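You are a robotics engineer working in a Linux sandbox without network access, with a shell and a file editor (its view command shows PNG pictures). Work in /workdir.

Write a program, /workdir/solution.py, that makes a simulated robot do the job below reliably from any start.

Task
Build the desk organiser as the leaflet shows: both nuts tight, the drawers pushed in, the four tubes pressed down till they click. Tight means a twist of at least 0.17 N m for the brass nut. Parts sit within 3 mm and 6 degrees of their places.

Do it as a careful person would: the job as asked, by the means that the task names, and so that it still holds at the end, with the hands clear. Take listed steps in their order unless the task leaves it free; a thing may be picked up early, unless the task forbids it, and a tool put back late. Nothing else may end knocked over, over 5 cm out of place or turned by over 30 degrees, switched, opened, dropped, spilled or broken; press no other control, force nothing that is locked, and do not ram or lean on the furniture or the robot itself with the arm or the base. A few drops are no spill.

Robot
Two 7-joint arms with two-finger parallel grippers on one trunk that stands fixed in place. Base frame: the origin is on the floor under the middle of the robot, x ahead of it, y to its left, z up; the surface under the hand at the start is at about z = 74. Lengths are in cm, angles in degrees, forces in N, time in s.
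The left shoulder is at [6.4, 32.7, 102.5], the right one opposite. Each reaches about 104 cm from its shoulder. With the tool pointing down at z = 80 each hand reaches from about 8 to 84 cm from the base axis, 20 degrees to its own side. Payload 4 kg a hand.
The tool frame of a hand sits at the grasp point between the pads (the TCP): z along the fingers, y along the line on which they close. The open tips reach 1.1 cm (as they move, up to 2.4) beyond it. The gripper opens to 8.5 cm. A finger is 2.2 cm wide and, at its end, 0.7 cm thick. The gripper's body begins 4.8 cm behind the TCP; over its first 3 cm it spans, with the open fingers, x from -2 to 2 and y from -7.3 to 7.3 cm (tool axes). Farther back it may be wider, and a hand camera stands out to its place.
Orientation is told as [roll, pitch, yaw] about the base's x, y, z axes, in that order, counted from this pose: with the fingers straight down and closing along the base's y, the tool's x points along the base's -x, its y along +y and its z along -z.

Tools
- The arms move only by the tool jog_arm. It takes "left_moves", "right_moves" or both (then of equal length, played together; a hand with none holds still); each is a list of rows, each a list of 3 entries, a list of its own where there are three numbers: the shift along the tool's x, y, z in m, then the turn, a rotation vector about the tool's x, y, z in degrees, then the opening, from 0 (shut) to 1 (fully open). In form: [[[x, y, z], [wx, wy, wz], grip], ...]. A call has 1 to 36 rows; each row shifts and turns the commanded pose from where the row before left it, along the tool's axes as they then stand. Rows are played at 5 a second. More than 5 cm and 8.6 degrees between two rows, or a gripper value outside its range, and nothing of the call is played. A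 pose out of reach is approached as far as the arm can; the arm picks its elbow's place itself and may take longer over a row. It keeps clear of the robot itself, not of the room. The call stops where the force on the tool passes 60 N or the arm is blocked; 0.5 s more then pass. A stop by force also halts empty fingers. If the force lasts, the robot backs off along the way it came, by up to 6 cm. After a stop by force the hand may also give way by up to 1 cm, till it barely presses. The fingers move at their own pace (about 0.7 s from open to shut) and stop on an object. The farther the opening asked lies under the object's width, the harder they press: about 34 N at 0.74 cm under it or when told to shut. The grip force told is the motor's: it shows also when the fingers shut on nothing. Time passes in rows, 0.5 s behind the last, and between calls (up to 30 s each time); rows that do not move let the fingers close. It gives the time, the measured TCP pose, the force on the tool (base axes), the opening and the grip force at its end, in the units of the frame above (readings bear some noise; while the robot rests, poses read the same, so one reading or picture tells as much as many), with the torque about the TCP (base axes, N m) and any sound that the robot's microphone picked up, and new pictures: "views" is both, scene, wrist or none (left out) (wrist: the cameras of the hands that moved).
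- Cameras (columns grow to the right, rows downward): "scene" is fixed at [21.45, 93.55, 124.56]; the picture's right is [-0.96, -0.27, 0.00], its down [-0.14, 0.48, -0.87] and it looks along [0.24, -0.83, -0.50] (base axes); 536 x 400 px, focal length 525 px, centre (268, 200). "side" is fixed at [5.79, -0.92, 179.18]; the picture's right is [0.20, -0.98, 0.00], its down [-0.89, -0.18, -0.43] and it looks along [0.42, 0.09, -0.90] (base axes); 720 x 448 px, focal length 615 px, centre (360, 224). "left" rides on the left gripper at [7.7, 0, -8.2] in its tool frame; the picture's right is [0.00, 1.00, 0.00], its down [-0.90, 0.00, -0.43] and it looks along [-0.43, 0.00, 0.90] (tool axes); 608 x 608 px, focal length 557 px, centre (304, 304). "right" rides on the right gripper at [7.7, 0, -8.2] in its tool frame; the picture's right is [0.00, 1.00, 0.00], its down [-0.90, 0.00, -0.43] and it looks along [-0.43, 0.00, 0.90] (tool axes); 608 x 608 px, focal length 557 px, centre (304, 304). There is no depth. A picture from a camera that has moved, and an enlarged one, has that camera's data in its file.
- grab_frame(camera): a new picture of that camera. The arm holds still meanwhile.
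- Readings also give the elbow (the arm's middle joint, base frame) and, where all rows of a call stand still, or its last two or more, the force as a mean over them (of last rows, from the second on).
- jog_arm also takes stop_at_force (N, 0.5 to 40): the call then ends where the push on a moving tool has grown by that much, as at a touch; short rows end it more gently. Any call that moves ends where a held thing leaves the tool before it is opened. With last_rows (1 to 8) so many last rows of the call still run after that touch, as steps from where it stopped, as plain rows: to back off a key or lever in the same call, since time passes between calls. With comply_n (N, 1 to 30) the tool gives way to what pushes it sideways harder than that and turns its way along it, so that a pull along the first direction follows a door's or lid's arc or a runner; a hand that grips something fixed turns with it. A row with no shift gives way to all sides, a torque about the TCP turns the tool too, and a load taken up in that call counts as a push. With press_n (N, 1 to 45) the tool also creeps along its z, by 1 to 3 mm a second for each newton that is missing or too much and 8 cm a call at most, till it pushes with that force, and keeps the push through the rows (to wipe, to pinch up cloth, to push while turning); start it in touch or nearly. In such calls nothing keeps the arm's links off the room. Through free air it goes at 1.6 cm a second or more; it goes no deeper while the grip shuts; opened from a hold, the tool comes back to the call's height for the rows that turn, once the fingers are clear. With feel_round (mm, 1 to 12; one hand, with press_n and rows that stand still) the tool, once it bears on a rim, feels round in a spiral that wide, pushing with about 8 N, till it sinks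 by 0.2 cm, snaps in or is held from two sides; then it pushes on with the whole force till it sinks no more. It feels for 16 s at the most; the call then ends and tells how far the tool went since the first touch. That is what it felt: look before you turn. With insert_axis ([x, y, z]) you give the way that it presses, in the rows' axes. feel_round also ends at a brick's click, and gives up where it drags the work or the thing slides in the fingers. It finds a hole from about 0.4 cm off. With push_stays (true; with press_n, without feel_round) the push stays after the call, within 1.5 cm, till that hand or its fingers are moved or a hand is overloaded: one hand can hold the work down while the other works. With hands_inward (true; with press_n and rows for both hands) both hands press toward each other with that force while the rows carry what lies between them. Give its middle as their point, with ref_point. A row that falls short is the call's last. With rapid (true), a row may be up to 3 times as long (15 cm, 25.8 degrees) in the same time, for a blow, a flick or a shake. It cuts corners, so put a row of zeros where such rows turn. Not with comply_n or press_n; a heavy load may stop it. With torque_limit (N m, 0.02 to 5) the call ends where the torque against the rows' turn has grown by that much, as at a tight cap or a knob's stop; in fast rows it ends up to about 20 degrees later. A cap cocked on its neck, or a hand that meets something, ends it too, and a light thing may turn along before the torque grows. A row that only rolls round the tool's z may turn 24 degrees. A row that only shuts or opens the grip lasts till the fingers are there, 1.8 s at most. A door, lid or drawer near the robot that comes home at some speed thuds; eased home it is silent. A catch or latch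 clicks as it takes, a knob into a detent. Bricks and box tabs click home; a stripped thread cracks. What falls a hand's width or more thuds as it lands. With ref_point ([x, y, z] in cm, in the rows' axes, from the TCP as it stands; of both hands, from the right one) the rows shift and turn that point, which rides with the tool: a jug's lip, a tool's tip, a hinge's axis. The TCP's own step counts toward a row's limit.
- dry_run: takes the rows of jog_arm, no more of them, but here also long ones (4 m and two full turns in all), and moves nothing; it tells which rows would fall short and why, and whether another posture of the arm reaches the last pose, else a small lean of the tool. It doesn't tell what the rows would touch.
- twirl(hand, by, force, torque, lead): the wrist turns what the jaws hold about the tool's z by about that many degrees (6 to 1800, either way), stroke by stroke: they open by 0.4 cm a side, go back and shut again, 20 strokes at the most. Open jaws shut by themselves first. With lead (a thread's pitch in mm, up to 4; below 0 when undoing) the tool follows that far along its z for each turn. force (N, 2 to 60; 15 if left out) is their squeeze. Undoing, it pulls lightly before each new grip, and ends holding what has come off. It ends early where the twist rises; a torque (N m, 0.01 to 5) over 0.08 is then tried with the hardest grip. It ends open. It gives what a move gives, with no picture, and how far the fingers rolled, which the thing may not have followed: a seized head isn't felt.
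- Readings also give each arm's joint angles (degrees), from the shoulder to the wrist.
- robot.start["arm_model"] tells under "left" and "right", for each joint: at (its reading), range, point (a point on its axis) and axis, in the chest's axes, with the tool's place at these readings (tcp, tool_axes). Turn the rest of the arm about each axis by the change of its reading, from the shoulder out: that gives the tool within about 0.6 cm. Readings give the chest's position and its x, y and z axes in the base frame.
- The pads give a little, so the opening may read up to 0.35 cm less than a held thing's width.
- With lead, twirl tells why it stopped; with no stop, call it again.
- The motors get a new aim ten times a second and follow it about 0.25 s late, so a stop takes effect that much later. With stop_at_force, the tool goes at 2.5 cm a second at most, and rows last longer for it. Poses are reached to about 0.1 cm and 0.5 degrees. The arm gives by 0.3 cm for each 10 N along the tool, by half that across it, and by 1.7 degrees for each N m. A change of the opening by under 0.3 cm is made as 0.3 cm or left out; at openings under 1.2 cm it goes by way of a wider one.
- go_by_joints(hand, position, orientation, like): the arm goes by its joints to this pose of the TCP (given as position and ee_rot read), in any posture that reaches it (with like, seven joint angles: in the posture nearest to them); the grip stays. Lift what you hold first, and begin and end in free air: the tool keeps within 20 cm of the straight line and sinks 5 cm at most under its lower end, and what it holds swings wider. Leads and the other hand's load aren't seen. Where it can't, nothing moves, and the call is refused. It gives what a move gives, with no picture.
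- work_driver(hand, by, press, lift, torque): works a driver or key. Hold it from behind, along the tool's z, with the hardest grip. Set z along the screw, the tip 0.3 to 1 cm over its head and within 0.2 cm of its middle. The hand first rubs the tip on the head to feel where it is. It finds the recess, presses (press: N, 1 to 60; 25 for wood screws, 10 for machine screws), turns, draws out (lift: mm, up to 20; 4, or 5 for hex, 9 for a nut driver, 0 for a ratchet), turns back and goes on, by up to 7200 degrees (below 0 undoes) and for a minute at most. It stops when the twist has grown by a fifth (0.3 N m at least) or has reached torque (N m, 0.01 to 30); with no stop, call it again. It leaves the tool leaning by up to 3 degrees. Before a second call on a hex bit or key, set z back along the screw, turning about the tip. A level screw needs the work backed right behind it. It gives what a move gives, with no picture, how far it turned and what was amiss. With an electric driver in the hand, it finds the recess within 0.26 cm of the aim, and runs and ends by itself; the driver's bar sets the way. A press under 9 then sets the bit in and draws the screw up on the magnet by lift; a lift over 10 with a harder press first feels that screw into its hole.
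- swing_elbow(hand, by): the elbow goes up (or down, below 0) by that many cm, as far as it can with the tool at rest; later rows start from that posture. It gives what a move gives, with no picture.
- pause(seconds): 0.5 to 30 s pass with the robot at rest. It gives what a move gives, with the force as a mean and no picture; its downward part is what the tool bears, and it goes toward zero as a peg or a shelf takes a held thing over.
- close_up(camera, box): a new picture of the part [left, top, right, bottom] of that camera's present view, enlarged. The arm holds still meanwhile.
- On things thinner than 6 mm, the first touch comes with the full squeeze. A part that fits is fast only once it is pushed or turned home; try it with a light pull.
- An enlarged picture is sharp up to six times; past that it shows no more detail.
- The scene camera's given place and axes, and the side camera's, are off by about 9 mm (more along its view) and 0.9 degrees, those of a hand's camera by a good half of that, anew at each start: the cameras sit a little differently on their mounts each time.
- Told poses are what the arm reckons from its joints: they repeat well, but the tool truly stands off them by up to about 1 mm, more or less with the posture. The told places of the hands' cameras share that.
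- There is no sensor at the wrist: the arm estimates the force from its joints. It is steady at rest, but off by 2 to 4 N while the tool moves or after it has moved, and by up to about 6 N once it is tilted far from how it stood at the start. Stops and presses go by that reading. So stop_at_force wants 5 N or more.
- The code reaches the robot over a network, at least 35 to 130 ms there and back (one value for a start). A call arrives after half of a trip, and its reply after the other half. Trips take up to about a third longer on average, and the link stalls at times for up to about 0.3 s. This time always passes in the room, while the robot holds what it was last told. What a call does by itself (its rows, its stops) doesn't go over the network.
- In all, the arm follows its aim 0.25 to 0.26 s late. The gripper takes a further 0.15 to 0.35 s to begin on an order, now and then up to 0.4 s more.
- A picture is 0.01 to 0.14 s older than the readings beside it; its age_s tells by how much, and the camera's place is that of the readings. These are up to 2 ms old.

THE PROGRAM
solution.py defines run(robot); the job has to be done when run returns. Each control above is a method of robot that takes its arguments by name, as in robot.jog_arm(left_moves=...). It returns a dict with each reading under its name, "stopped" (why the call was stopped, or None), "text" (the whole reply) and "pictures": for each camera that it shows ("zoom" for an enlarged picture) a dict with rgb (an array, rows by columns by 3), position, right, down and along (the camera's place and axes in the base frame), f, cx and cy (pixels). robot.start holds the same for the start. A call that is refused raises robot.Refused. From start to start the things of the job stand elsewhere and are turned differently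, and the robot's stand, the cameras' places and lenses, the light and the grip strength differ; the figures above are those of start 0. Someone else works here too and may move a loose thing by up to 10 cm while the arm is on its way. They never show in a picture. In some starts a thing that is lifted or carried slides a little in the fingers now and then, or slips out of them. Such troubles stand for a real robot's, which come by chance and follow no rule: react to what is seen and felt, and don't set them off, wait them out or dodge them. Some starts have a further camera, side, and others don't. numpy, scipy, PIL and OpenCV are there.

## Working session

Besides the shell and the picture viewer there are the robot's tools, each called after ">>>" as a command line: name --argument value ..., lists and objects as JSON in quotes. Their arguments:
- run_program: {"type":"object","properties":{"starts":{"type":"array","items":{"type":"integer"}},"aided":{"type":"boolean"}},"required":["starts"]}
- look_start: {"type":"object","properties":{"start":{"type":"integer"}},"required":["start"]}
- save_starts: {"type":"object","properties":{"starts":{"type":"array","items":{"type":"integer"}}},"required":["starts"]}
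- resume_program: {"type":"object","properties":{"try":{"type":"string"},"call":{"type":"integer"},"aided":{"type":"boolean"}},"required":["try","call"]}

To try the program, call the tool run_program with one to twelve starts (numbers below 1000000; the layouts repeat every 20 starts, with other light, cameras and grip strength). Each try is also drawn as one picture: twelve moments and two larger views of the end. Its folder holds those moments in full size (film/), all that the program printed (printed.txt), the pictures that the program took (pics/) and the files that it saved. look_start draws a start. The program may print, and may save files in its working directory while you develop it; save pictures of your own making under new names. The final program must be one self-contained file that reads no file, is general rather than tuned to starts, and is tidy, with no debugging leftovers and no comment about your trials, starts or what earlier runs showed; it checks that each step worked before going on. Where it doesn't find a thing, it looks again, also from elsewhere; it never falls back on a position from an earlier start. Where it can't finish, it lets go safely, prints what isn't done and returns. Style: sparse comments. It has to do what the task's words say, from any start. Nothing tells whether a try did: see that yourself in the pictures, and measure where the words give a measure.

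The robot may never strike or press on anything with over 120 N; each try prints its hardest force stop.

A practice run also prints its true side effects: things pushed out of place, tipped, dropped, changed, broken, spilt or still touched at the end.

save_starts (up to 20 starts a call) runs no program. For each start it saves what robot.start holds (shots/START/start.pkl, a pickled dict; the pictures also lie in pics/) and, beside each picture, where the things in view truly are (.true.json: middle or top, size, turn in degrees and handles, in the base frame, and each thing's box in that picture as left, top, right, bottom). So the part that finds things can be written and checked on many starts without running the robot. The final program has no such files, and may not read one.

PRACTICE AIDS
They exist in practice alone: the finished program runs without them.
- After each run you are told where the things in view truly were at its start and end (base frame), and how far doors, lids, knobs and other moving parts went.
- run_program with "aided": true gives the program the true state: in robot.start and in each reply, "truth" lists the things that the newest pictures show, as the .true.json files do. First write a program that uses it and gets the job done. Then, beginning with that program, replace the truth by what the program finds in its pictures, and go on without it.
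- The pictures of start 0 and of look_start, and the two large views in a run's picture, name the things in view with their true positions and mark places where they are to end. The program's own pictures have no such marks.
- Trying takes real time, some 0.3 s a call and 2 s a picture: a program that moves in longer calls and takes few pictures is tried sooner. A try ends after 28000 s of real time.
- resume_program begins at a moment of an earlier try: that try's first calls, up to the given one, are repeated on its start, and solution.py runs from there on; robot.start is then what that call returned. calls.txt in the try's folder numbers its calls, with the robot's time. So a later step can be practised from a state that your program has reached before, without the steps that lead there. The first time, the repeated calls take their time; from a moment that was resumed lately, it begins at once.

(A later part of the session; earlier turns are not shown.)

```bash
cd /workdir && cat src/g_grasps.py
```

```text
class Grasp:
    """A way to hold a part: the tips end depth beyond the point, and the pads' middle lies aside of it."""

    def __init__(self, point, closing, approach, depth, width, spare, cost=0.0, fine=True, aside=0.0):
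        R = np.array([np.cross(closing, approach), closing, approach]).T
        self.point = np.array(point, float)
        self.tool = Pose(self.point + R @ vec(aside, 0, depth - tip_reach(width)), R)
        self.width, self.opening, self.cost, self.fine = width, min(width + spare, FULL_OPENING), cost, fine


def leaning(point, closing, approach, leans, depth, width, spare, cost=0.0, fine=True, aside=0.0):
    """Grasps that lean about the closing line, each with the camera on either side."""
    return [Grasp(point, way * closing, turn(closing, lean) @ approach, depth, width, spare, cost, fine, way * aside)
            for lean in leans for way in (1, -1)]


def by_edges(point, closing, width, aside=0.0):
    """Grasps on a plate that lies flat."""
    return [g for face in (Y, -Y) for depth, spare, cost in ((0.24, 1.4, 1), (0.05, 0.8, 5))
            for g in leaning(point, closing, face, (0, 20, -20), depth, width, spare, cost, False, aside)]


def by_tab(x, length):
    return [g for face in (1, -1) for depth, cost in ((0.24, 6), (0.08, 9)) for lean, aside in ((0, 0.9), (15, 0.95), (-15, 1.0))
            for g in leaning((x, 0, -0.35), face * X, face * Y, (lean,), depth, length, 1.0, cost, False, -aside)]


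@functools.lru_cache(maxsize=None)
def grasps(kind):
    few, many = (0, 15, -15, 30, -30), (0, 15, -15, 30, -30, 42, -42)
    if kind == "wall":
        found = (leaning((0, 0, 2.4), Y, -Z, many, 0.8, 0.6, 1.8) + leaning((3.2, 0, 2.4), Y, -Z, (20, 35, 50), 0.6, 0.6, 1.8, 2)
                 + by_edges((0, 0, 2.1), Z, 4.2) + by_edges((-2.8, 0, 2.1), Z, 5.8) + by_tab(2.8, 2.0))
    elif kind == "cheek":
        found = (leaning((0, 0, 2.2), Y, -Z, many, 0.7, 0.6, 1.0) + leaning((0, 0, 3.4), Y, -Z, few, 0.3, 0.6, 1.0, 3)
                 + leaning((1.0, 0, 3.0), Y, -Z, (20, 35, 50), 0.7, 0.6, 1.0, 1.5)
                 + leaning((1.3, 0, 3.6), Y, -Z, (8, 18, 30), 0.3, 0.6, 1.0, 6)
                 + by_edges((0, 0, 1.3), X, 4.2) + by_tab(0, 2.4))
    elif kind == "divider":
        found = (leaning((0, 0, 5.4), Y, -Z, many, 0.7, 0.6, 1.8) + leaning((2.8, 0, 5.4), Y, -Z, (20, 35, 50), 0.6, 0.6, 1.8, 2)
                 + by_edges((-3.2, 0, 3.75), Z, 7.5, 0.5) + by_tab(0, 5.0))
    elif kind == "deck":
        found = leaning((0, 0, 5.6), Y, -Z, many, 0.7, 0.6, 2.4)
        found += [g for side in (1, -1) for g in leaning((-3.8 * side, 0, 0.45), Z, side * X, (0,), 0.7, 0.9, 1.4, 2, False)]
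    elif kind == "drawer":
        found = [g for lean in (-45, -90) for g in leaning(KNOB + 0.5 * X, Y, X, (lean,), 0.35, 1.38, 1.6, 2, False, -0.55)]
        for side in (1, -1):
            found += (leaning((-2.4, 4.33 * side, 2.5), Y, -Z, (0, -15), 0.7, 0.4, 1.6)
                      + leaning((-4.29, 2.3 * side, 2.5), X, -Z, (0,), 0.7, 0.44, 1.6, 0.5)
                      + leaning((4.28, 0.5 * side, 3.0), X, -Z, (-45 * side,), 0.5, 0.4, 1.6, 1, False)
                      + leaning((0, 4.33 * side, 3.0), Y, -Z, (-45,), 0.5, 0.4, 1.6, 1, False)
                      + leaning((0, 4.33 * side, 1.96), Z, -side * Y, (0,), 0.8, 3.87, 1.6, 2, False)
                      + leaning((-4.29, 2.6 * side, 1.96), Z, X, (0,), 0.8, 3.87, 1.6, 2, False))
    elif kind == "reel":
        found = (leaning((0, 0, 0), X, -Z, (0, 12, -12), 0.7, 4.8, 1.4) + leaning((0, 0, 1.6), Y, -Z, (0,), 0.25, 1.9, 1.2, 2)
                 + leaning((0, 0, 0), X, -Z, (30, 45, 60), 0.4, 4.8, 1.4, 1, False))
    elif kind == "nut":
        found = ([g for depth, cost in ((0.4, 3), (0.68, 0)) for lean in (0, 1.5, 3.5)
                  for g in leaning((0, 0, 0.9), Y, -Z, (lean,), depth, 2.45, 1.3, cost + 0.5 * lean)]
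                 + leaning((0, 0, 0.9), Y, -Z, (15,), 0.3, 2.45, 1.3, 3, False)
                 + leaning((0, 0, 0.9), Y, -Z, (42, 50), 0.2, 2.45, 1.3, 0, False, 0.25)
                 + leaning((0, 0, 0.9), Y, -Z, (90,), 0.4, 2.45, 0.9, 2, False)
                 + leaning((0, 0, 0.9), Y, -Z, (120, 125), 0.15, 2.45, 1.3, 0, False, -0.76))
    else:
        length = TUBE_LENGTHS[kind]
        found = (leaning((0, 0, length - 1.8), Y, -Z, (0, 15, 28), 0.9, 2.95, 1.0)
                 + leaning((0, 0, 1.3), Y, -Z, (90, 105), 0.9, 2.95, 1.6, 0, False)
                 + leaning((0, 0, 1.3), Y, -Z, (90,), 0.35, 2.95, 0.8, 1, False)
                 + [g for z, cost in ((1.3, 1.5), (length / 2, 4), (length - 1.3, 4))
                    for g in leaning((0, 0, z), turn(Z, 7.5) @ Y, -Z, (90,), 0.28, 2.95, 0.7, cost, False)]
                 + leaning((0, 0, length / 2 - 0.4), Z, -X, (0,), 0.6, length + 0.8, 1.4, 4, False))
    return [g for g in found if room_between(gripper(g.opening), g.tool, SHAPES[kind], Pose()) > 0.1]


def pinches(kind):
    """The lines along which the fingers can close on a part: point, direction and width."""
    more = {"wall": [((4.4, 0, 2.1), Z, 4.2), ((4.3, 0, 3.5), Y, 0.6), ((0, 0, 3.5), Y, 0.6)],
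            "cheek": [((0, 0, 1.8), Z, 5.2), ((1.4, 0, 0.7), Y, 0.6)],
            "divider": [((4, 0, z), Y, 0.6) for z in (0.8, 3, 5.4)] + [((x, 0, z), Y, 0.6) for x in (0, 2.8) for z in (0.8, 6.7)],
            "deck": [((x, y, 0.45), Z, 0.9) for x in (-4.6, 4.6) for y in (-5, 0, 5)] + [((0, 0, 7), Y, 0.6)],
            "nut": [((0, 0, 0.7), Z, 1.4)], "reel": [((0, 0, 0), Y, 3.9)]}.get(kind, [])
    lines = [(g.point, g.tool.R[:, 1], g.width) for g in grasps(kind)] + more
    return sorted({(tuple(point), tuple(abs(closing).round()), width) for point, closing, width in lines})


@functools.lru_cache(maxsize=None)
def likenesses(kind):
    """The turns that leave a part as it is."""
    half = Pose(R=turn(Z, 180))
    if kind in ROUND:
        spins = [Pose(R=turn(ROUND[kind], a)) for a in range(0, 360, 15)]
        return spins + [half @ s for s in spins] if kind == "reel" else spins
    if kind == "wall":
        over = Pose(WALL_HEIGHT * Z, turn(Y, 180))
        return [Pose(), half, over, half @ over]
    return [Pose(), half] if kind in ("cheek", "divider") else [Pose()]


def nearest_likeness(kind, pose, near):
    return min((pose @ like for like in likenesses(kind)), key=lambda p: p.gap(near)[1])


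def squared_up(kind, pose):
    """The same pose of a round part, spun so that a level grasp is among its likenesses."""
    if kind not in ROUND:
        return pose
    axis, level = pose.R @ ROUND[kind], np.cross(Z, pose.R @ ROUND[kind])
    if norm(level) < 0.15:
        return pose
    mine = pose.R @ (X if kind == "reel" else Y)
    return Pose(pose.p, turn(axis, np.degrees(np.arctan2(np.cross(mine, level) @ axis, mine @ level))) @ pose.R)


class Stance:
    """A hand at a part that lies, or is to lie, at a pose."""

    def __init__(self, hand, grasp, pose, cost):
        self.hand, self.grasp, self.pose, self.cost = hand, grasp, pose, cost
        self.tool = pose @ grasp.tool
        self.hover = hand.eased(self.tool.along(-HOVER))

    def reachable(self):
        return angle(self.tool.R[:, 2], -Z) < 25 or self.hand.can_go(self.hover, [self.tool], 92)


HOVER = 6.5


class Planner:
    """Finds stances that the arms reach and that keep the grippers off everything else."""

    def __init__(self, world, hands):
        self.world, self.hands = world, hands

    def stances(self, kind, poses, hand, grasp, skip, most=1):
        options = [p @ like for p in poses for like in likenesses(kind)]
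        options = sorted(((hand.strain(p @ grasp.tool), i) for i, p in enumerate(options)), key=lambda o: o[0]), options
        found = []
        for strain, i in options[0]:
            if strain == np.inf or (len(found) >= most and strain + grasp.cost > found[most - 1].cost):
                break
            stance = Stance(hand, grasp, options[1][i], strain + grasp.cost)
            if hand.strain(stance.hover) == np.inf:
                continue
            room = self.room(stance, skip)
            if room > 0.1:
                stance.cost += 3 * max(0.55 - room, 0) / 0.45
                found = sorted(found + [stance], key=lambda s: s.cost)
        return found[:most]

    def room(self, stance, skip):
        grasp, tool = stance.grasp, stance.tool
        room = self.world.room(gripper(grasp.opening), tool, skip)
        for shape, pose in ((gripper(grasp.width), tool), (gripper(grasp.opening), tool.along(-2)),
                            (gripper(grasp.opening), stance.hover), (gripper(grasp.opening), stance.hover.up(4))):
            if room > 0.1:
                room = min(room, self.world.room(shape, pose, skip))
        return room

    def picks(self, thing, pose=None):
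        pose = squared_up(thing.kind, pose or thing.pose)
        return [s for hand in self.hands for grasp in grasps(thing.kind)
                for s in self.stances(thing.kind, [pose], hand, grasp, [thing], 3 if pose.tilt < 100 else 10)]

    def last_resorts(self, thing):
        """Stances with the fingers at any lean about their closing line, bred for room; best first."""
        rng, kind = np.random.default_rng(0), thing.kind
        holds = list(itertools.product(self.hands, (1, -1), pinches(kind), likenesses(kind)))

        def rated(hold, lean, depth, aside, spin):
            hand, way, (point, closing, width), like = hold
            at, depth, aside = thing.pose @ like @ Pose(R=turn(ROUND.get(kind, 0 * Z), spin)), np.clip(depth, 0.05, 0.7), np.clip(aside, -0.85, 0.85)
            down = turn(closing, lean) @ unit(np.cross(closing, np.cross(closing, at.R[2])))
            grasp = Grasp(point, way * np.array(closing), down, depth, width, 0.8, 0, False, aside)
            stance = Stance(hand, grasp, at, hand.strain(at @ grasp.tool) + 0.3 / depth + 2 * abs(aside))
            room = -9 if stance.cost + hand.strain(stance.hover) == np.inf else min(
                room_between(gripper(grasp.opening), grasp.tool, thing.shape, Pose()), self.room(stance, [thing]))
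            return min(room, 0.4) - 0.02 * stance.cost, room, stance, hold, vec(lean, depth, aside, spin)

        scatter = vec(25, 0.3, 0.6, 8)
        seeds = [rated(holds[rng.integers(len(holds))], *(vec(0, 0.4, 0, 0) + scatter * rng.normal(size=4))) for _ in range(2500)]
        found = []
        for best in sorted(seeds, key=lambda s: -s[0])[:16]:
            for share in np.geomspace(0.4, 0.08, 50):
                best = max(best, rated(best[3], *(best[4] + share * scatter * rng.normal(size=4))), key=lambda s: s[0])
            found.append(best)
        return [stance for _, room, stance, *_ in sorted(found, key=lambda s: -s[0]) if room > 0.1]

    def direct(self, thing, picks, goals, fine=True):
        """Pairs of stances in which one hand takes the thing to one of the goals, best first."""
        pairs, places = [], {}
        for pick in sorted(picks, key=lambda s: s.cost):
            key = pick.hand, pick.grasp
            if (pick.grasp.fine or not fine) and not (len(pairs) > 5 and pick.cost > pairs[5][0]):
                if key not in places:
                    places[key] = self.stances(thing.kind, goals, *key, [thing], 3)
                pairs += [(pick.cost + place.cost + pick.tool.gap(place.tool)[1] / 150, pick, place)
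                          for place in places[key] if pick.reachable and (fine or place.reachable)]
                pairs.sort(key=lambda p: p[0])
        return [p[1:] for p in pairs]

    def presses(self, thing, shift):
        """Ways for the shut fingertips to take the thing along, best first: hand, tool pose, and whether on its top."""
        shape, way, across, tips = thing.shape, unit(shift), unit(np.cross(Z, shift)), []
        hull = thing.pose @ shape.hull - thing.middle
        for share in () if thing.seat else (0, 0.3, -0.3):
            spot = thing.pose @ (shape.middle + share * (shape.high - shape.low) * np.eye(3)[np.argmax(shape.high - shape.low)])
            column = spot + np.outer(np.arange(6, -3, -0.1), Z)
            top = column[np.argmax(clearance(shape.prisms, thing.pose.inv @ column) < 0.05)]
            tips.append((top, True, 6 * abs(share) + 5 * (thing.kind in ROUND or np.ptp(hull[:, 2]) > 2.5)))
        for aside, share in itertools.product((0, 2, -2, 4, -4) if thing.seat else (0, 0.6, -0.6), (0.25, 0.55)):
            z = hull[:, 2].min() + share * min(np.ptp(hull[:, 2]), 1.0 if thing.seat else 2.7)
            band = (hull @ way)[(abs(hull @ across - aside) < 1.3) & (hull[:, 2] > z)]
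            if len(band):
                tips.append((thing.middle + (band.min() - 1.5) * way + aside * across + z * Z, False, 1 + 2 * abs(aside) + share))
        options = []
        for (tip, on_top, cost), hand, yaw, pitch in itertools.product(tips, self.hands, range(0, 360, 30), (0, 8, -8, 20, -20)):
            tool = tool_pose(tip, heading(way) + yaw, pitch).along(-tip_reach(0))
            options.append((hand.strain(tool) + hand.strain(tool.shifted(shift)) + cost, hand, tool, on_top))
        for cost, hand, tool, on_top in sorted(options, key=lambda o: o[0]):
            path = [tool.shifted(k * shift).up(0.1 * on_top) for k in (0, 1, 0.5, 0.25, 0.75)] + [tool.along(-2), tool.along(-HOVER)]
            if (cost < np.inf and all(self.world.room(gripper(0), pose, [thing]) > 0.18 for pose in path)
                    and (on_top or room_between(gripper(0), tool, shape, thing.pose) > 0.15)):
                yield hand, tool, on_top

    def clearings(self, thing, centre):
        """Shifts over the table near its centre: how much the thing has to climb on each, and its pose at the end."""
        def rise(shift):
            return next((up for up in np.arange(-1.5, 2, 0.25)
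                         if self.world.room(thing.shape, thing.pose.shifted(shift).up(up), [thing]) > 0), 2)

        options = []
        for way in (turn(Z, a) @ X for a in range(0, 360, 30)):
            climbs = np.cumsum(np.maximum(np.diff([rise(k * way) for k in range(11)]), 0))
            for length in (3, 5, 7, 10):
                end = self.world.settled(thing.kind, thing.pose.shifted(length * way), [thing])
                if norm((end.p - centre)[:2]) < max(norm((thing.pose.p - centre)[:2]), 25) and (way[0] > -0.1 or end.p[0] > 27):
                    blocked = self.world.room(thing.shape, end.up(0.2), [thing]) < 0
                    options.append((climbs[length - 1] + length / 25 + 0.3 * blocked, length * way, end))
        return sorted(options, key=lambda o: o[0])

    def meetings(self, kind, pick, places, spot):
        """Stances of both hands in which the other hand takes the part over for one of the places, best first."""
        giver, a, found = pick.hand, pick.grasp.tool, []
        for place, like in itertools.product([p for p in places if p.hand is not giver], likenesses(kind)):
            taker, grasp, b = place.hand, place.grasp, like @ place.grasp.tool
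            down, across = unit(a.R[:, 2] + b.R[:, 2]), unit(a.R[:, 2] - b.R[:, 2])
            if not 50 < angle(a.R[:, 2], b.R[:, 2]) < 125:
                continue
            for yaw, lean in itertools.product((0, 25, -25), (0, -20)):
                R = (turn(Z, yaw) @ turn(Y, lean) @ np.array([-Z, -giver.sign * Y, -giver.sign * X]).T
                     @ np.array([down, across, np.cross(down, across)]))
                pose = Pose(spot - R @ SHAPES[kind].middle, R)
                cost = giver.strain(pose @ a) + taker.strain(pose @ b) + place.cost + abs(yaw) / 100
                if cost < np.inf:
                    found.append((cost, Stance(giver, pick.grasp, pose, 0), Stance(taker, grasp, pose @ like, 0), place))
        for _, give, take, place in sorted(found, key=lambda f: f[0]):
            if all(room_between(gripper(p), give.tool.along(-i), gripper(q), take.tool.along(-j)) > 0.35
                   for p, i, q, j in ((give.grasp.width, 0, take.grasp.opening, 0), (give.grasp.opening, 0, take.grasp.width, 0),
                                      (give.grasp.width, 0, take.grasp.opening, 3), (give.grasp.opening, 3, take.grasp.width, 0))):
                yield give, take, place
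```

```bash
cd /workdir && cat src/j_builder.py
```

```text
PITCH, NUT_GAP, FREE_TURN, SNUG, TIGHT = 0.08, 0.45, 1770, 0.06, 0.25
DRAWER_OUT = 4.6


class Job:
    def __init__(self, name, kind, x, y, z):
        self.name, self.kind, self.seat = name, kind, flat(x, y, z)
        self.thing, self.turned, self.tries, self.presses = None, 0.0, 0, 0
        self.done = self.doubtful = self.checked = self.clicked = False
        # Where the hand lets go of the part.
        self.first = self.seat.shifted({"drawer": -DRAWER_OUT * X, "nut": 0.35 * Z}.get(kind, 0))
        self.entry = {"deck": 1.8, "nut": 0.9, "reel": 1.7}.get(kind, 0.8)
        # From here the part does not hide the places that it goes into.
        self.peek = {"deck": vec(4, 0, 6), "wall": vec(0, -2 if y > 5 else 2, 3.2),
                     "drawer": vec(-6.5, 0, 5)}.get(kind, (self.entry + 2) * Z)


def leaflet_steps():
    return [[Job(f"{side} wall", "wall", 0, y, FLOOR_TOP) for side, y in (("right", -10), ("middle", 0), ("left", 10))],
            [Job("deck", "deck", 0, 0, FLOOR_TOP + WALL_HEIGHT)],
            [Job(f"{side} nut", "nut", *rod, DECK_TOP) for side, rod in zip(("left", "right"), RODS)],
            [Job(f"{side} drawer", "drawer", -0.5, y, FLOOR_TOP) for side, y in (("left", 5), ("right", -5))],
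            [Job(f"{colour} tube", colour, *hole, DECK_TOP) for colour, hole in TUBE_HOLES.items()],
            [Job(f"{side} cheek", "cheek", 0, y, DECK_TOP) for side, y in (("inner", -2.8), ("outer", -5.6))],
            [Job("divider", "divider", 0, -8.2, DECK_TOP)],
            [Job("reel", "reel", 0, -4.2, DECK_TOP + 3.1)]]


def rolls(tool):
    return [tool @ Pose(R=turn(Z, a)) for a in (85, 0, -85, 0)]


class Builder(Handler):
    def __init__(self, robot):
        super().__init__(robot)
        self.steps = leaflet_steps()
        self.jobs, self.lost = sum(self.steps, []), []

    def build(self):
        self.persist("survey", self.survey)
        self.assemble()

    def assemble(self):
        for _ in range(3):
            for step in self.steps:
                self.take(step)
            self.persist("last look", self.review)
            if all(job.done for job in self.jobs):
                break

    def take(self, step):
        """A part that cannot be got at waits till the others of its step are out of the way."""
        for attempt in range(4):
            if attempt == 2:
                self.persist("new survey", self.take_stock)
            for job in step:
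                if not job.done:
                    with contextlib.suppress(Blocked):
                        self.install(job)
            if all(job.done for job in step):
                return
        raise Trouble("a part cannot be got at")

    def install(self, job):
        def step():
            try:
                if not job.thing:
                    self.build_in(*self.fetch(job), job)
                if not job.checked:
                    self.check(job, self.look_at(self.looker(job.thing.middle), job.thing.middle, 28, 0, -5))
                self.finish(job)
                job.done = True
            finally:
                job.doubtful = True

        self.persist(job.name, step)
        for hand in self.hands:
            hand.shunned.clear()

    def persist(self, name, step):
        trouble = None
        for _ in range(9):
            try:
                if trouble:
                    self.recover(trouble)
                return step()
            except (Trouble, self.robot.Refused) as error:
                print(f"{name}: {error}")
                if isinstance(error, Blocked):
                    raise
                trouble = error
        raise Trouble(f"{name}: given up")

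    def leave(self):
        """Sets down what is still held and takes the hands clear."""
        def clear():
            for hand in self.hands:
                if hand.load:
                    self.put_away(hand)
            for hand in self.hands:
                self.park(hand)

        self.persist("clearing the hands", clear)

    def recover(self, trouble):
        """Backs the hands off and brings the world up to date."""
        for hand in self.hands:
            try:
                hand.call("pause", seconds=0.5)
            except Dropped:
                self.lost.append((hand.load.kind, hand.pose.p))
                hand.load = None
        for hand in sorted(self.hands, key=lambda h: bool(h.load)):
            if hand.aim.p[2] < 97:
                hand.move(hand.aim.up(3) if hand.load else hand.aim.along(-HOVER))
        if isinstance(trouble, Lost):
            self.find_base()
        while self.lost:
            self.seek(*self.lost.pop())

    def goal(self, job):
        return self.floor.pose @ (job.first if job.kind == "drawer" else job.seat)

    def path_of(self, job, place):
        """The poses that the tool passes while it builds the part in."""
        start = place.tool.shifted(self.floor.pose.R @ job.peek)
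        if job.kind == "drawer":
            return [start, start.at_height(place.tool.p[2]), place.tool, place.hover]
        return [start, place.tool.up(job.peek[2]), place.tool, *(rolls(place.tool) if job.kind == "nut" else ()), place.hover]

    def on_site(self, thing):
        """Whether a loose part lies on the organiser or before it, in the way of the next ones."""
        x, y, _ = self.floor.pose.inv @ thing.middle
        return -18 < x < 7 and abs(y) < 14.5

    def fetch(self, job):
        """Gets a part for the job into a hand, in a grasp that it can be built in with."""
        for hand in self.hands:
            if hand.load:
                job.tries += 1
                for place in self.planner.stances(job.kind, [self.goal(job)], hand, hand.grasp, [], 3):
                    start, *later = self.path_of(job, place)
                    if hand.grasp.fine and job.tries % 4 and hand.can_go(start, later, 92):
                        return hand, place
                self.put_away(hand)
        # Where the fingers have failed at a part several times, it is slid to another place first.
        misses = sum(len(hand.shunned) for hand in self.hands)
        remedies = [self.relay, self.lift_out, self.make_way, self.drag, self.clear_round]
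        remedies = remedies[2:] + remedies[:2] if misses % 3 == 2 else remedies
        for _ in range(6):
            while len(self.world.all(job.kind)) < KIT.get(job.kind, 1):
                self.seek(job.kind)
            loose = [t for t in self.world.all(job.kind) if not t.seat]
            options = []
            for thing in sorted([t for t in loose if self.on_site(t)] or loose,
                                key=lambda t: norm(t.middle - self.floor.pose.p) + t.pose.tilt):
                thing = thing if thing.sure else self.look_again(thing)
                options.append((thing, self.planner.picks(thing)))
                for pick, later, meeting, place in self.ways(job, *options[-1]):
                    self.pick(thing, pick, later)
                    if meeting:
                        self.pass_on(*meeting)
                        job.doubtful = True
                    return place.hand, place
            if not any(remedy(t, picks, lambda then: any(self.ways(job, t, then)))
                       for remedy in remedies for t, picks in options):
                break
        raise Blocked(f"no way to hold the {job.name} was found")

    def ways(self, job, thing, picks):
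        """Plans that take the thing to the job's place, in one hand or passed on to the other."""
        goals = [self.goal(job)]
        for pick, place in self.planner.direct(thing, picks, goals)[:8]:
            later = [pick.tool, pick.tool.up(HOVER), *self.path_of(job, place)]
            if pick.hand.can_go(pick.hover, later, 92):
                yield pick, later, None, place
        if job.kind in ("nut", "reel", "drawer"):
            return
        spot = vec(np.clip(self.spare[0], 40, 50), np.clip(self.spare[1], -6, 6), self.world.table + 17)
        places = [s for hand in self.hands for grasp in grasps(job.kind) if grasp.fine
                  for s in self.planner.stances(job.kind, goals, hand, grasp, [thing], 2)]
        for pick in itertools.islice((p for p in sorted(picks, key=lambda s: s.cost) if p.reachable), 8):
            for give, take, place in itertools.islice(self.planner.meetings(job.kind, pick, places, spot), 16):
                first, second = [pick.tool, pick.tool.up(HOVER), give.tool, give.hover], [take.tool, *self.path_of(job, place)]
                if pick.hand.can_go(pick.hover, first, 92) and take.hand.can_go(take.hover, second, 92):
                    yield pick, first, (give, take, second), place

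    def aim(self, hand, job, view, doubt=0.0):
        """Finds the organiser and the held part in a picture; gives the tool's pose with the part at its place."""
        job.doubtful |= self.feel_hold(hand, view, doubt)
        self.fix_base(view)
        return self.tool_for(job, hand, hand.pose @ hand.held)

    def tool_for(self, job, hand, near):
        return nearest_likeness(job.kind, self.goal(job), near) @ hand.held.inv

    def build_in(self, hand, place, job):
        if job.kind == "drawer":
            return self.slide_in(hand, place, job)
        force, rest = {"nut": (6, 0.68), "reel": (6, 0.25)}.get(job.kind, (14, 0.36))
        self.go(hand, self.tool_for(job, hand, place.pose).shifted(self.floor.pose.R @ job.peek), self.path_of(job, place)[1:])
        goal = self.aim(hand, job, hand.look())
        hand.move(goal.up(job.peek[2]), goal.up(job.entry + 1.2))
        if job.doubtful and job.kind != "nut":
            self.look_at_hold(hand, self.goal(job).p + 2 * Z)
            goal = self.tool_for(job, hand, hand.pose @ hand.held)
        corners = hand.held @ hand.load.shape.corners
        heights = (goal @ corners)[:, 2]
        hand.settle(goal.up(job.entry + 0.4), corners[heights < heights.min() + 0.7])
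        clicks = hand.clicks
        for radius in (0, 0.15, 0.25, 0.35):
            if radius:
                hand.wiggle(radius, min(force / 30, hand.aim.p[2] - goal.p[2]))
            hand.touch(goal.up(-0.3), force)
            if hand.pose.p[2] - goal.p[2] < rest or hand.clicks > clicks:
                break
        else:
            raise Trouble(f"the {job.kind} does not go into its place")
        if job.kind in TUBE_LENGTHS:
            if hand.clicks == clicks:
                hand.touch(hand.aim.up(-3), 28, 0.15)
            job.clicked = hand.clicks > clicks
        elif job.kind != "nut" and hand.pose.p[2] < goal.p[2] - 0.19:
            hand.touch(goal.up(-0.8), force)
            if hand.pose.p[2] < goal.p[2] - 0.65:
                raise Trouble(f"the {job.kind} does not touch down where it should")
        self.enter(job, hand)
        if job.kind == "nut":
            self.twirl(hand, job, 360, SNUG)
        else:
            self.let_go(hand)
        self.check(job, hand.look())

    def enter(self, job, hand):
        """Counts the held part as built in."""
        job.thing, job.turned, job.checked = self.put_off(hand), 0.0, False
        job.thing.seat = job.first
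        self.move_base(self.floor.pose)

    def slide_in(self, hand, place, job):
        """Enters the drawer under the other hand's camera; the organiser is too light to stop a wrong push."""
        def out(by, rise=0.14):
            return goal.shifted(self.floor.pose.R @ vec(-by, 0, rise))

        goal = self.tool_for(job, hand, place.pose)
        self.go(hand, out(6.5, 5), self.path_of(job, place)[1:])
        watcher = self.watch(hand, self.goal(job) @ vec(-2, 0, 3), 45)
        goal = self.aim(hand, job, watcher.look(), 0.1)
        hand.move(out(6.5, 5), out(5.6, 0.6))
        for _ in range(2):
            goal = self.aim(hand, job, watcher.look(), 0.1)
            hand.settle(out(5.4), hand.held @ hand.load.shape.corners, self.floor.pose.R[:, 0])
        base = self.floor.pose
        try:
            for by in (3.4, 0):
                hand.touch(out(by), 8, 0.3)
                self.fix_base(watcher.look())
                if norm(hand.pose.p - out(by).p) > 0.5 or norm(self.floor.pose @ job.seat.p - base @ job.seat.p) > 0.3:
                    raise Trouble("the drawer does not go into its bay")
        except Trouble:
            hand.move(out(6.5))
            raise
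        self.enter(job, hand)
        job.checked = True
        self.let_go(hand)

    def measure(self, job, thing, view, slack=2.0):
        """The part's fit in the picture, and its pose counted from its place."""
        others = [(t.shape, t.pose, -0.025) for t in self.world.things if t.seat and t is not thing] + self.in_the_way()
        fit = self.world.fit(job.kind, thing.pose, [view], [t for t in self.world.things if t.seat] + [thing], others, slack=slack)
        return fit, nearest_likeness(job.kind, (self.floor.pose @ job.seat).inv @ fit.pose, Pose())

    def check(self, job, view):
        """Looks whether the part that was let go sits at its place."""
        self.fix_base(view)
        fit, off = self.measure(job, job.thing, view)
        miss = off.p + job.seat.p - job.first.p
        miss = norm(miss * (1, 1, 1 if miss[2] > 0 else 0.4))
        job.checked = job.clicked or (fit.support > 0.55 and miss < (0.45 if job.kind == "nut" else 0.25) and off.tilt < 4)
        if not job.checked:
            job.thing.seat, job.thing.pose, job.thing = None, fit.pose, None
            raise Trouble(f"the {job.kind} does not sit at its place")

    def finish(self, job):
        if job.kind == "drawer":
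            self.push_home(job)
        elif job.kind in TUBE_LENGTHS and not job.clicked:
            self.press_down(job)
        elif job.kind == "nut":
            # A nut that bears on the deck alone levers its other end up, so both stop short of it at first.
            while job.turned < FREE_TURN:
                self.screw(job, min(720, FREE_TURN + 6 - job.turned), SNUG)
            other = next(j for j in self.jobs if j.kind == "nut" and j is not job)
            for nut, torque in ((job, SNUG), (other, TIGHT), (job, TIGHT), (other, TIGHT)) if other.thing else ():
                # A weak grip slips before the full twist; the lesser ones still leave a margin.
                if not any(self.screw(nut, 640, share * torque) for share in (1, 1, 0.9, 0.82)):
                    raise Trouble(f"the {nut.name} does not get tight")

    def twirl(self, hand, job, by, torque):
        """Screws a nut on; tells whether the twist rose to the torque."""
        text = hand.call("twirl", by=by, force=20, torque=torque, lead=10 * PITCH)["text"]
        rolled = re.search(r"fingers rolled: (-?[\d.]+)", text)
        job.turned += float(rolled.group(1)) if rolled else by
        hand.opening = hand.width if hand.width > 3 else 0.0
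        hand.set_opening(grasps("nut")[0].opening)
        hand.move(hand.aim.along(-3.5))
        if "nothing" in text:
            raise Trouble("the fingers lost the nut")
        return "rose to the torque" in text

    def come_to(self, job, choice, then):
        """Brings a hand over a part that is built in, ready for one of these grasps."""
        options = [s for hand in self.hands for grasp in choice
                   for s in self.planner.stances(job.kind, [job.thing.pose], hand, grasp, [job.thing], 5)]
        for stance in sorted(options, key=lambda s: s.cost + s.hand.aim.gap(s.tool)[0] / 30):
            later = [stance.tool, *then(stance.tool)]
            if stance.hand.can_go(stance.hover, later, 92):
                stance.hand.set_opening(stance.grasp.opening)
                self.go(stance.hand, stance.tool.along(-3.5), later)
                return stance
        raise Trouble(f"no hand reaches the {job.name}")

    def press_down(self, job):
        """Takes hold of a tube that stands in its hole and presses it home."""
        stance = self.come_to(job, [g for g in grasps(job.kind) if g.fine], lambda tool: [tool.up(-1)])
        hand, clicks = stance.hand, stance.hand.clicks
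        self.fix_base(hand.look())
        self.grip(hand, job.thing, stance.grasp, Pose(job.thing.pose.p, stance.pose.R))
        hand.load = None
        hand.touch(hand.aim.up(-3), 38, 0.15)
        self.let_go(hand)
        job.clicked, job.presses = hand.clicks > clicks, job.presses + 1
        if not job.clicked and job.presses < 3:
            raise Trouble("no click was heard")

    def screw(self, job, by, torque):
        """Turns a nut that is on its rod."""
        nut = job.thing
        nut.seat = job.seat.up(max(NUT_GAP - PITCH * job.turned / 360, 0))
        self.move_base(self.floor.pose)
        stance = self.come_to(job, grasps("nut")[:6], rolls)
        hand = stance.hand
        view = hand.look()
        self.fix_base(view)
        fit, off = self.measure(job, nut, view)
        if fit.support < 0.55 or norm(off.p[:2]) > 0.3:
            self.world.things.remove(nut)
            job.thing = None
            raise Trouble("the nut is not on its rod")
        if off.p[2] - (nut.seat.p - job.seat.p)[2] > 0.22:
            job.turned -= 360
        tool = stance.tool.shifted(nut.pose.p - stance.pose.p)
        hand.settle(tool.along(-1.6))
        hand.touch(tool, 8, 0.4)
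        if hand.pose.gap(tool)[0] > 0.3:
            raise Trouble("the fingers met something on their way to the nut")
        return self.twirl(hand, job, by, torque) and off.p[2] < 0.35

    def push_home(self, job):
        """Pushes the drawer in by its knob with the fingertips."""
        drawer = job.thing

        def pushing(out, pitch):
            R = tool_pose(KNOB, self.floor.pose.yaw, pitch).R
            return Pose(self.floor.pose @ job.seat @ (KNOB - vec(out, 0, 0.25)) - R @ vec(-1.1, 0, tip_reach(0)), R)

        def cost(option):
            hand, pitch = option
            room = self.world.room(gripper(0), pushing(0, pitch), [drawer])
            return hand.strain(pushing(0, pitch)) + hand.aim.gap(pushing(0, pitch))[0] / 15 + 10 * max(0.6 - room, 0)

        hand, pitch = min(itertools.product(self.hands, (-4, -15, -30)), key=cost)
        hand.set_opening(0)
        out = job.seat.p[0] - drawer.seat.p[0]
        self.go(hand, pushing(out + 1.5, pitch), [pushing(0, pitch)])
        for beyond in (0.15, 0.3):
            hand.touch(pushing(-beyond, pitch), 8, 0.25)
            hand.move(pushing(2, pitch), pushing(4, pitch).up(14))
            view = hand.look()
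            drawer.seat = job.seat
            self.move_base(self.floor.pose)
            self.fix_base(view)
            fit, off = self.measure(job, drawer, view, 0.1)
            if fit.support > 0.55 and fit.marks > 0 and norm(off.p[1:]) < 0.3 and off.p[0] > -0.15:
                return
            hand.move(pushing(2, pitch))
        raise Trouble("the drawer does not go in")

    def review(self):
        """Looks whether the parts that only rest in the organiser are still at their places."""
        middle = self.floor.pose @ vec(-2, -2, 6)
        hand, amiss = self.looker(middle), [job for job in self.jobs if job.kind in ("drawer", "cheek", "divider", "reel")]
        for yaw in (-15, -35, 55):
            view = self.look_at(hand, middle, 35, yaw)
            self.fix_base(view)
            for job in list(amiss):
                fit, off = self.measure(job, job.thing, view, 0.3 if job.kind == "drawer" else 2)
                if fit.count < 20 or (fit.support > 0.5 and norm(off.p) < 0.3):
                    amiss.remove(job)
            if not amiss:
                return
        for job in amiss:
            print(f"{job.name}: no longer at its place")
            job.done = False
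            if job.kind == "drawer":
                job.thing.seat = job.first
            else:
                self.world.things.remove(job.thing)
                job.thing = None


def run(robot):
    builder = Builder(robot)
    for step in (builder.build, builder.leave):
        try:
            step()
        except Trouble as error:
            print(error)
    left = [job.name for job in builder.jobs if not job.done or (job.kind in TUBE_LENGTHS and not job.clicked)]
    print("Not done: " + ", ".join(left) if left else "The organiser is built.")
```

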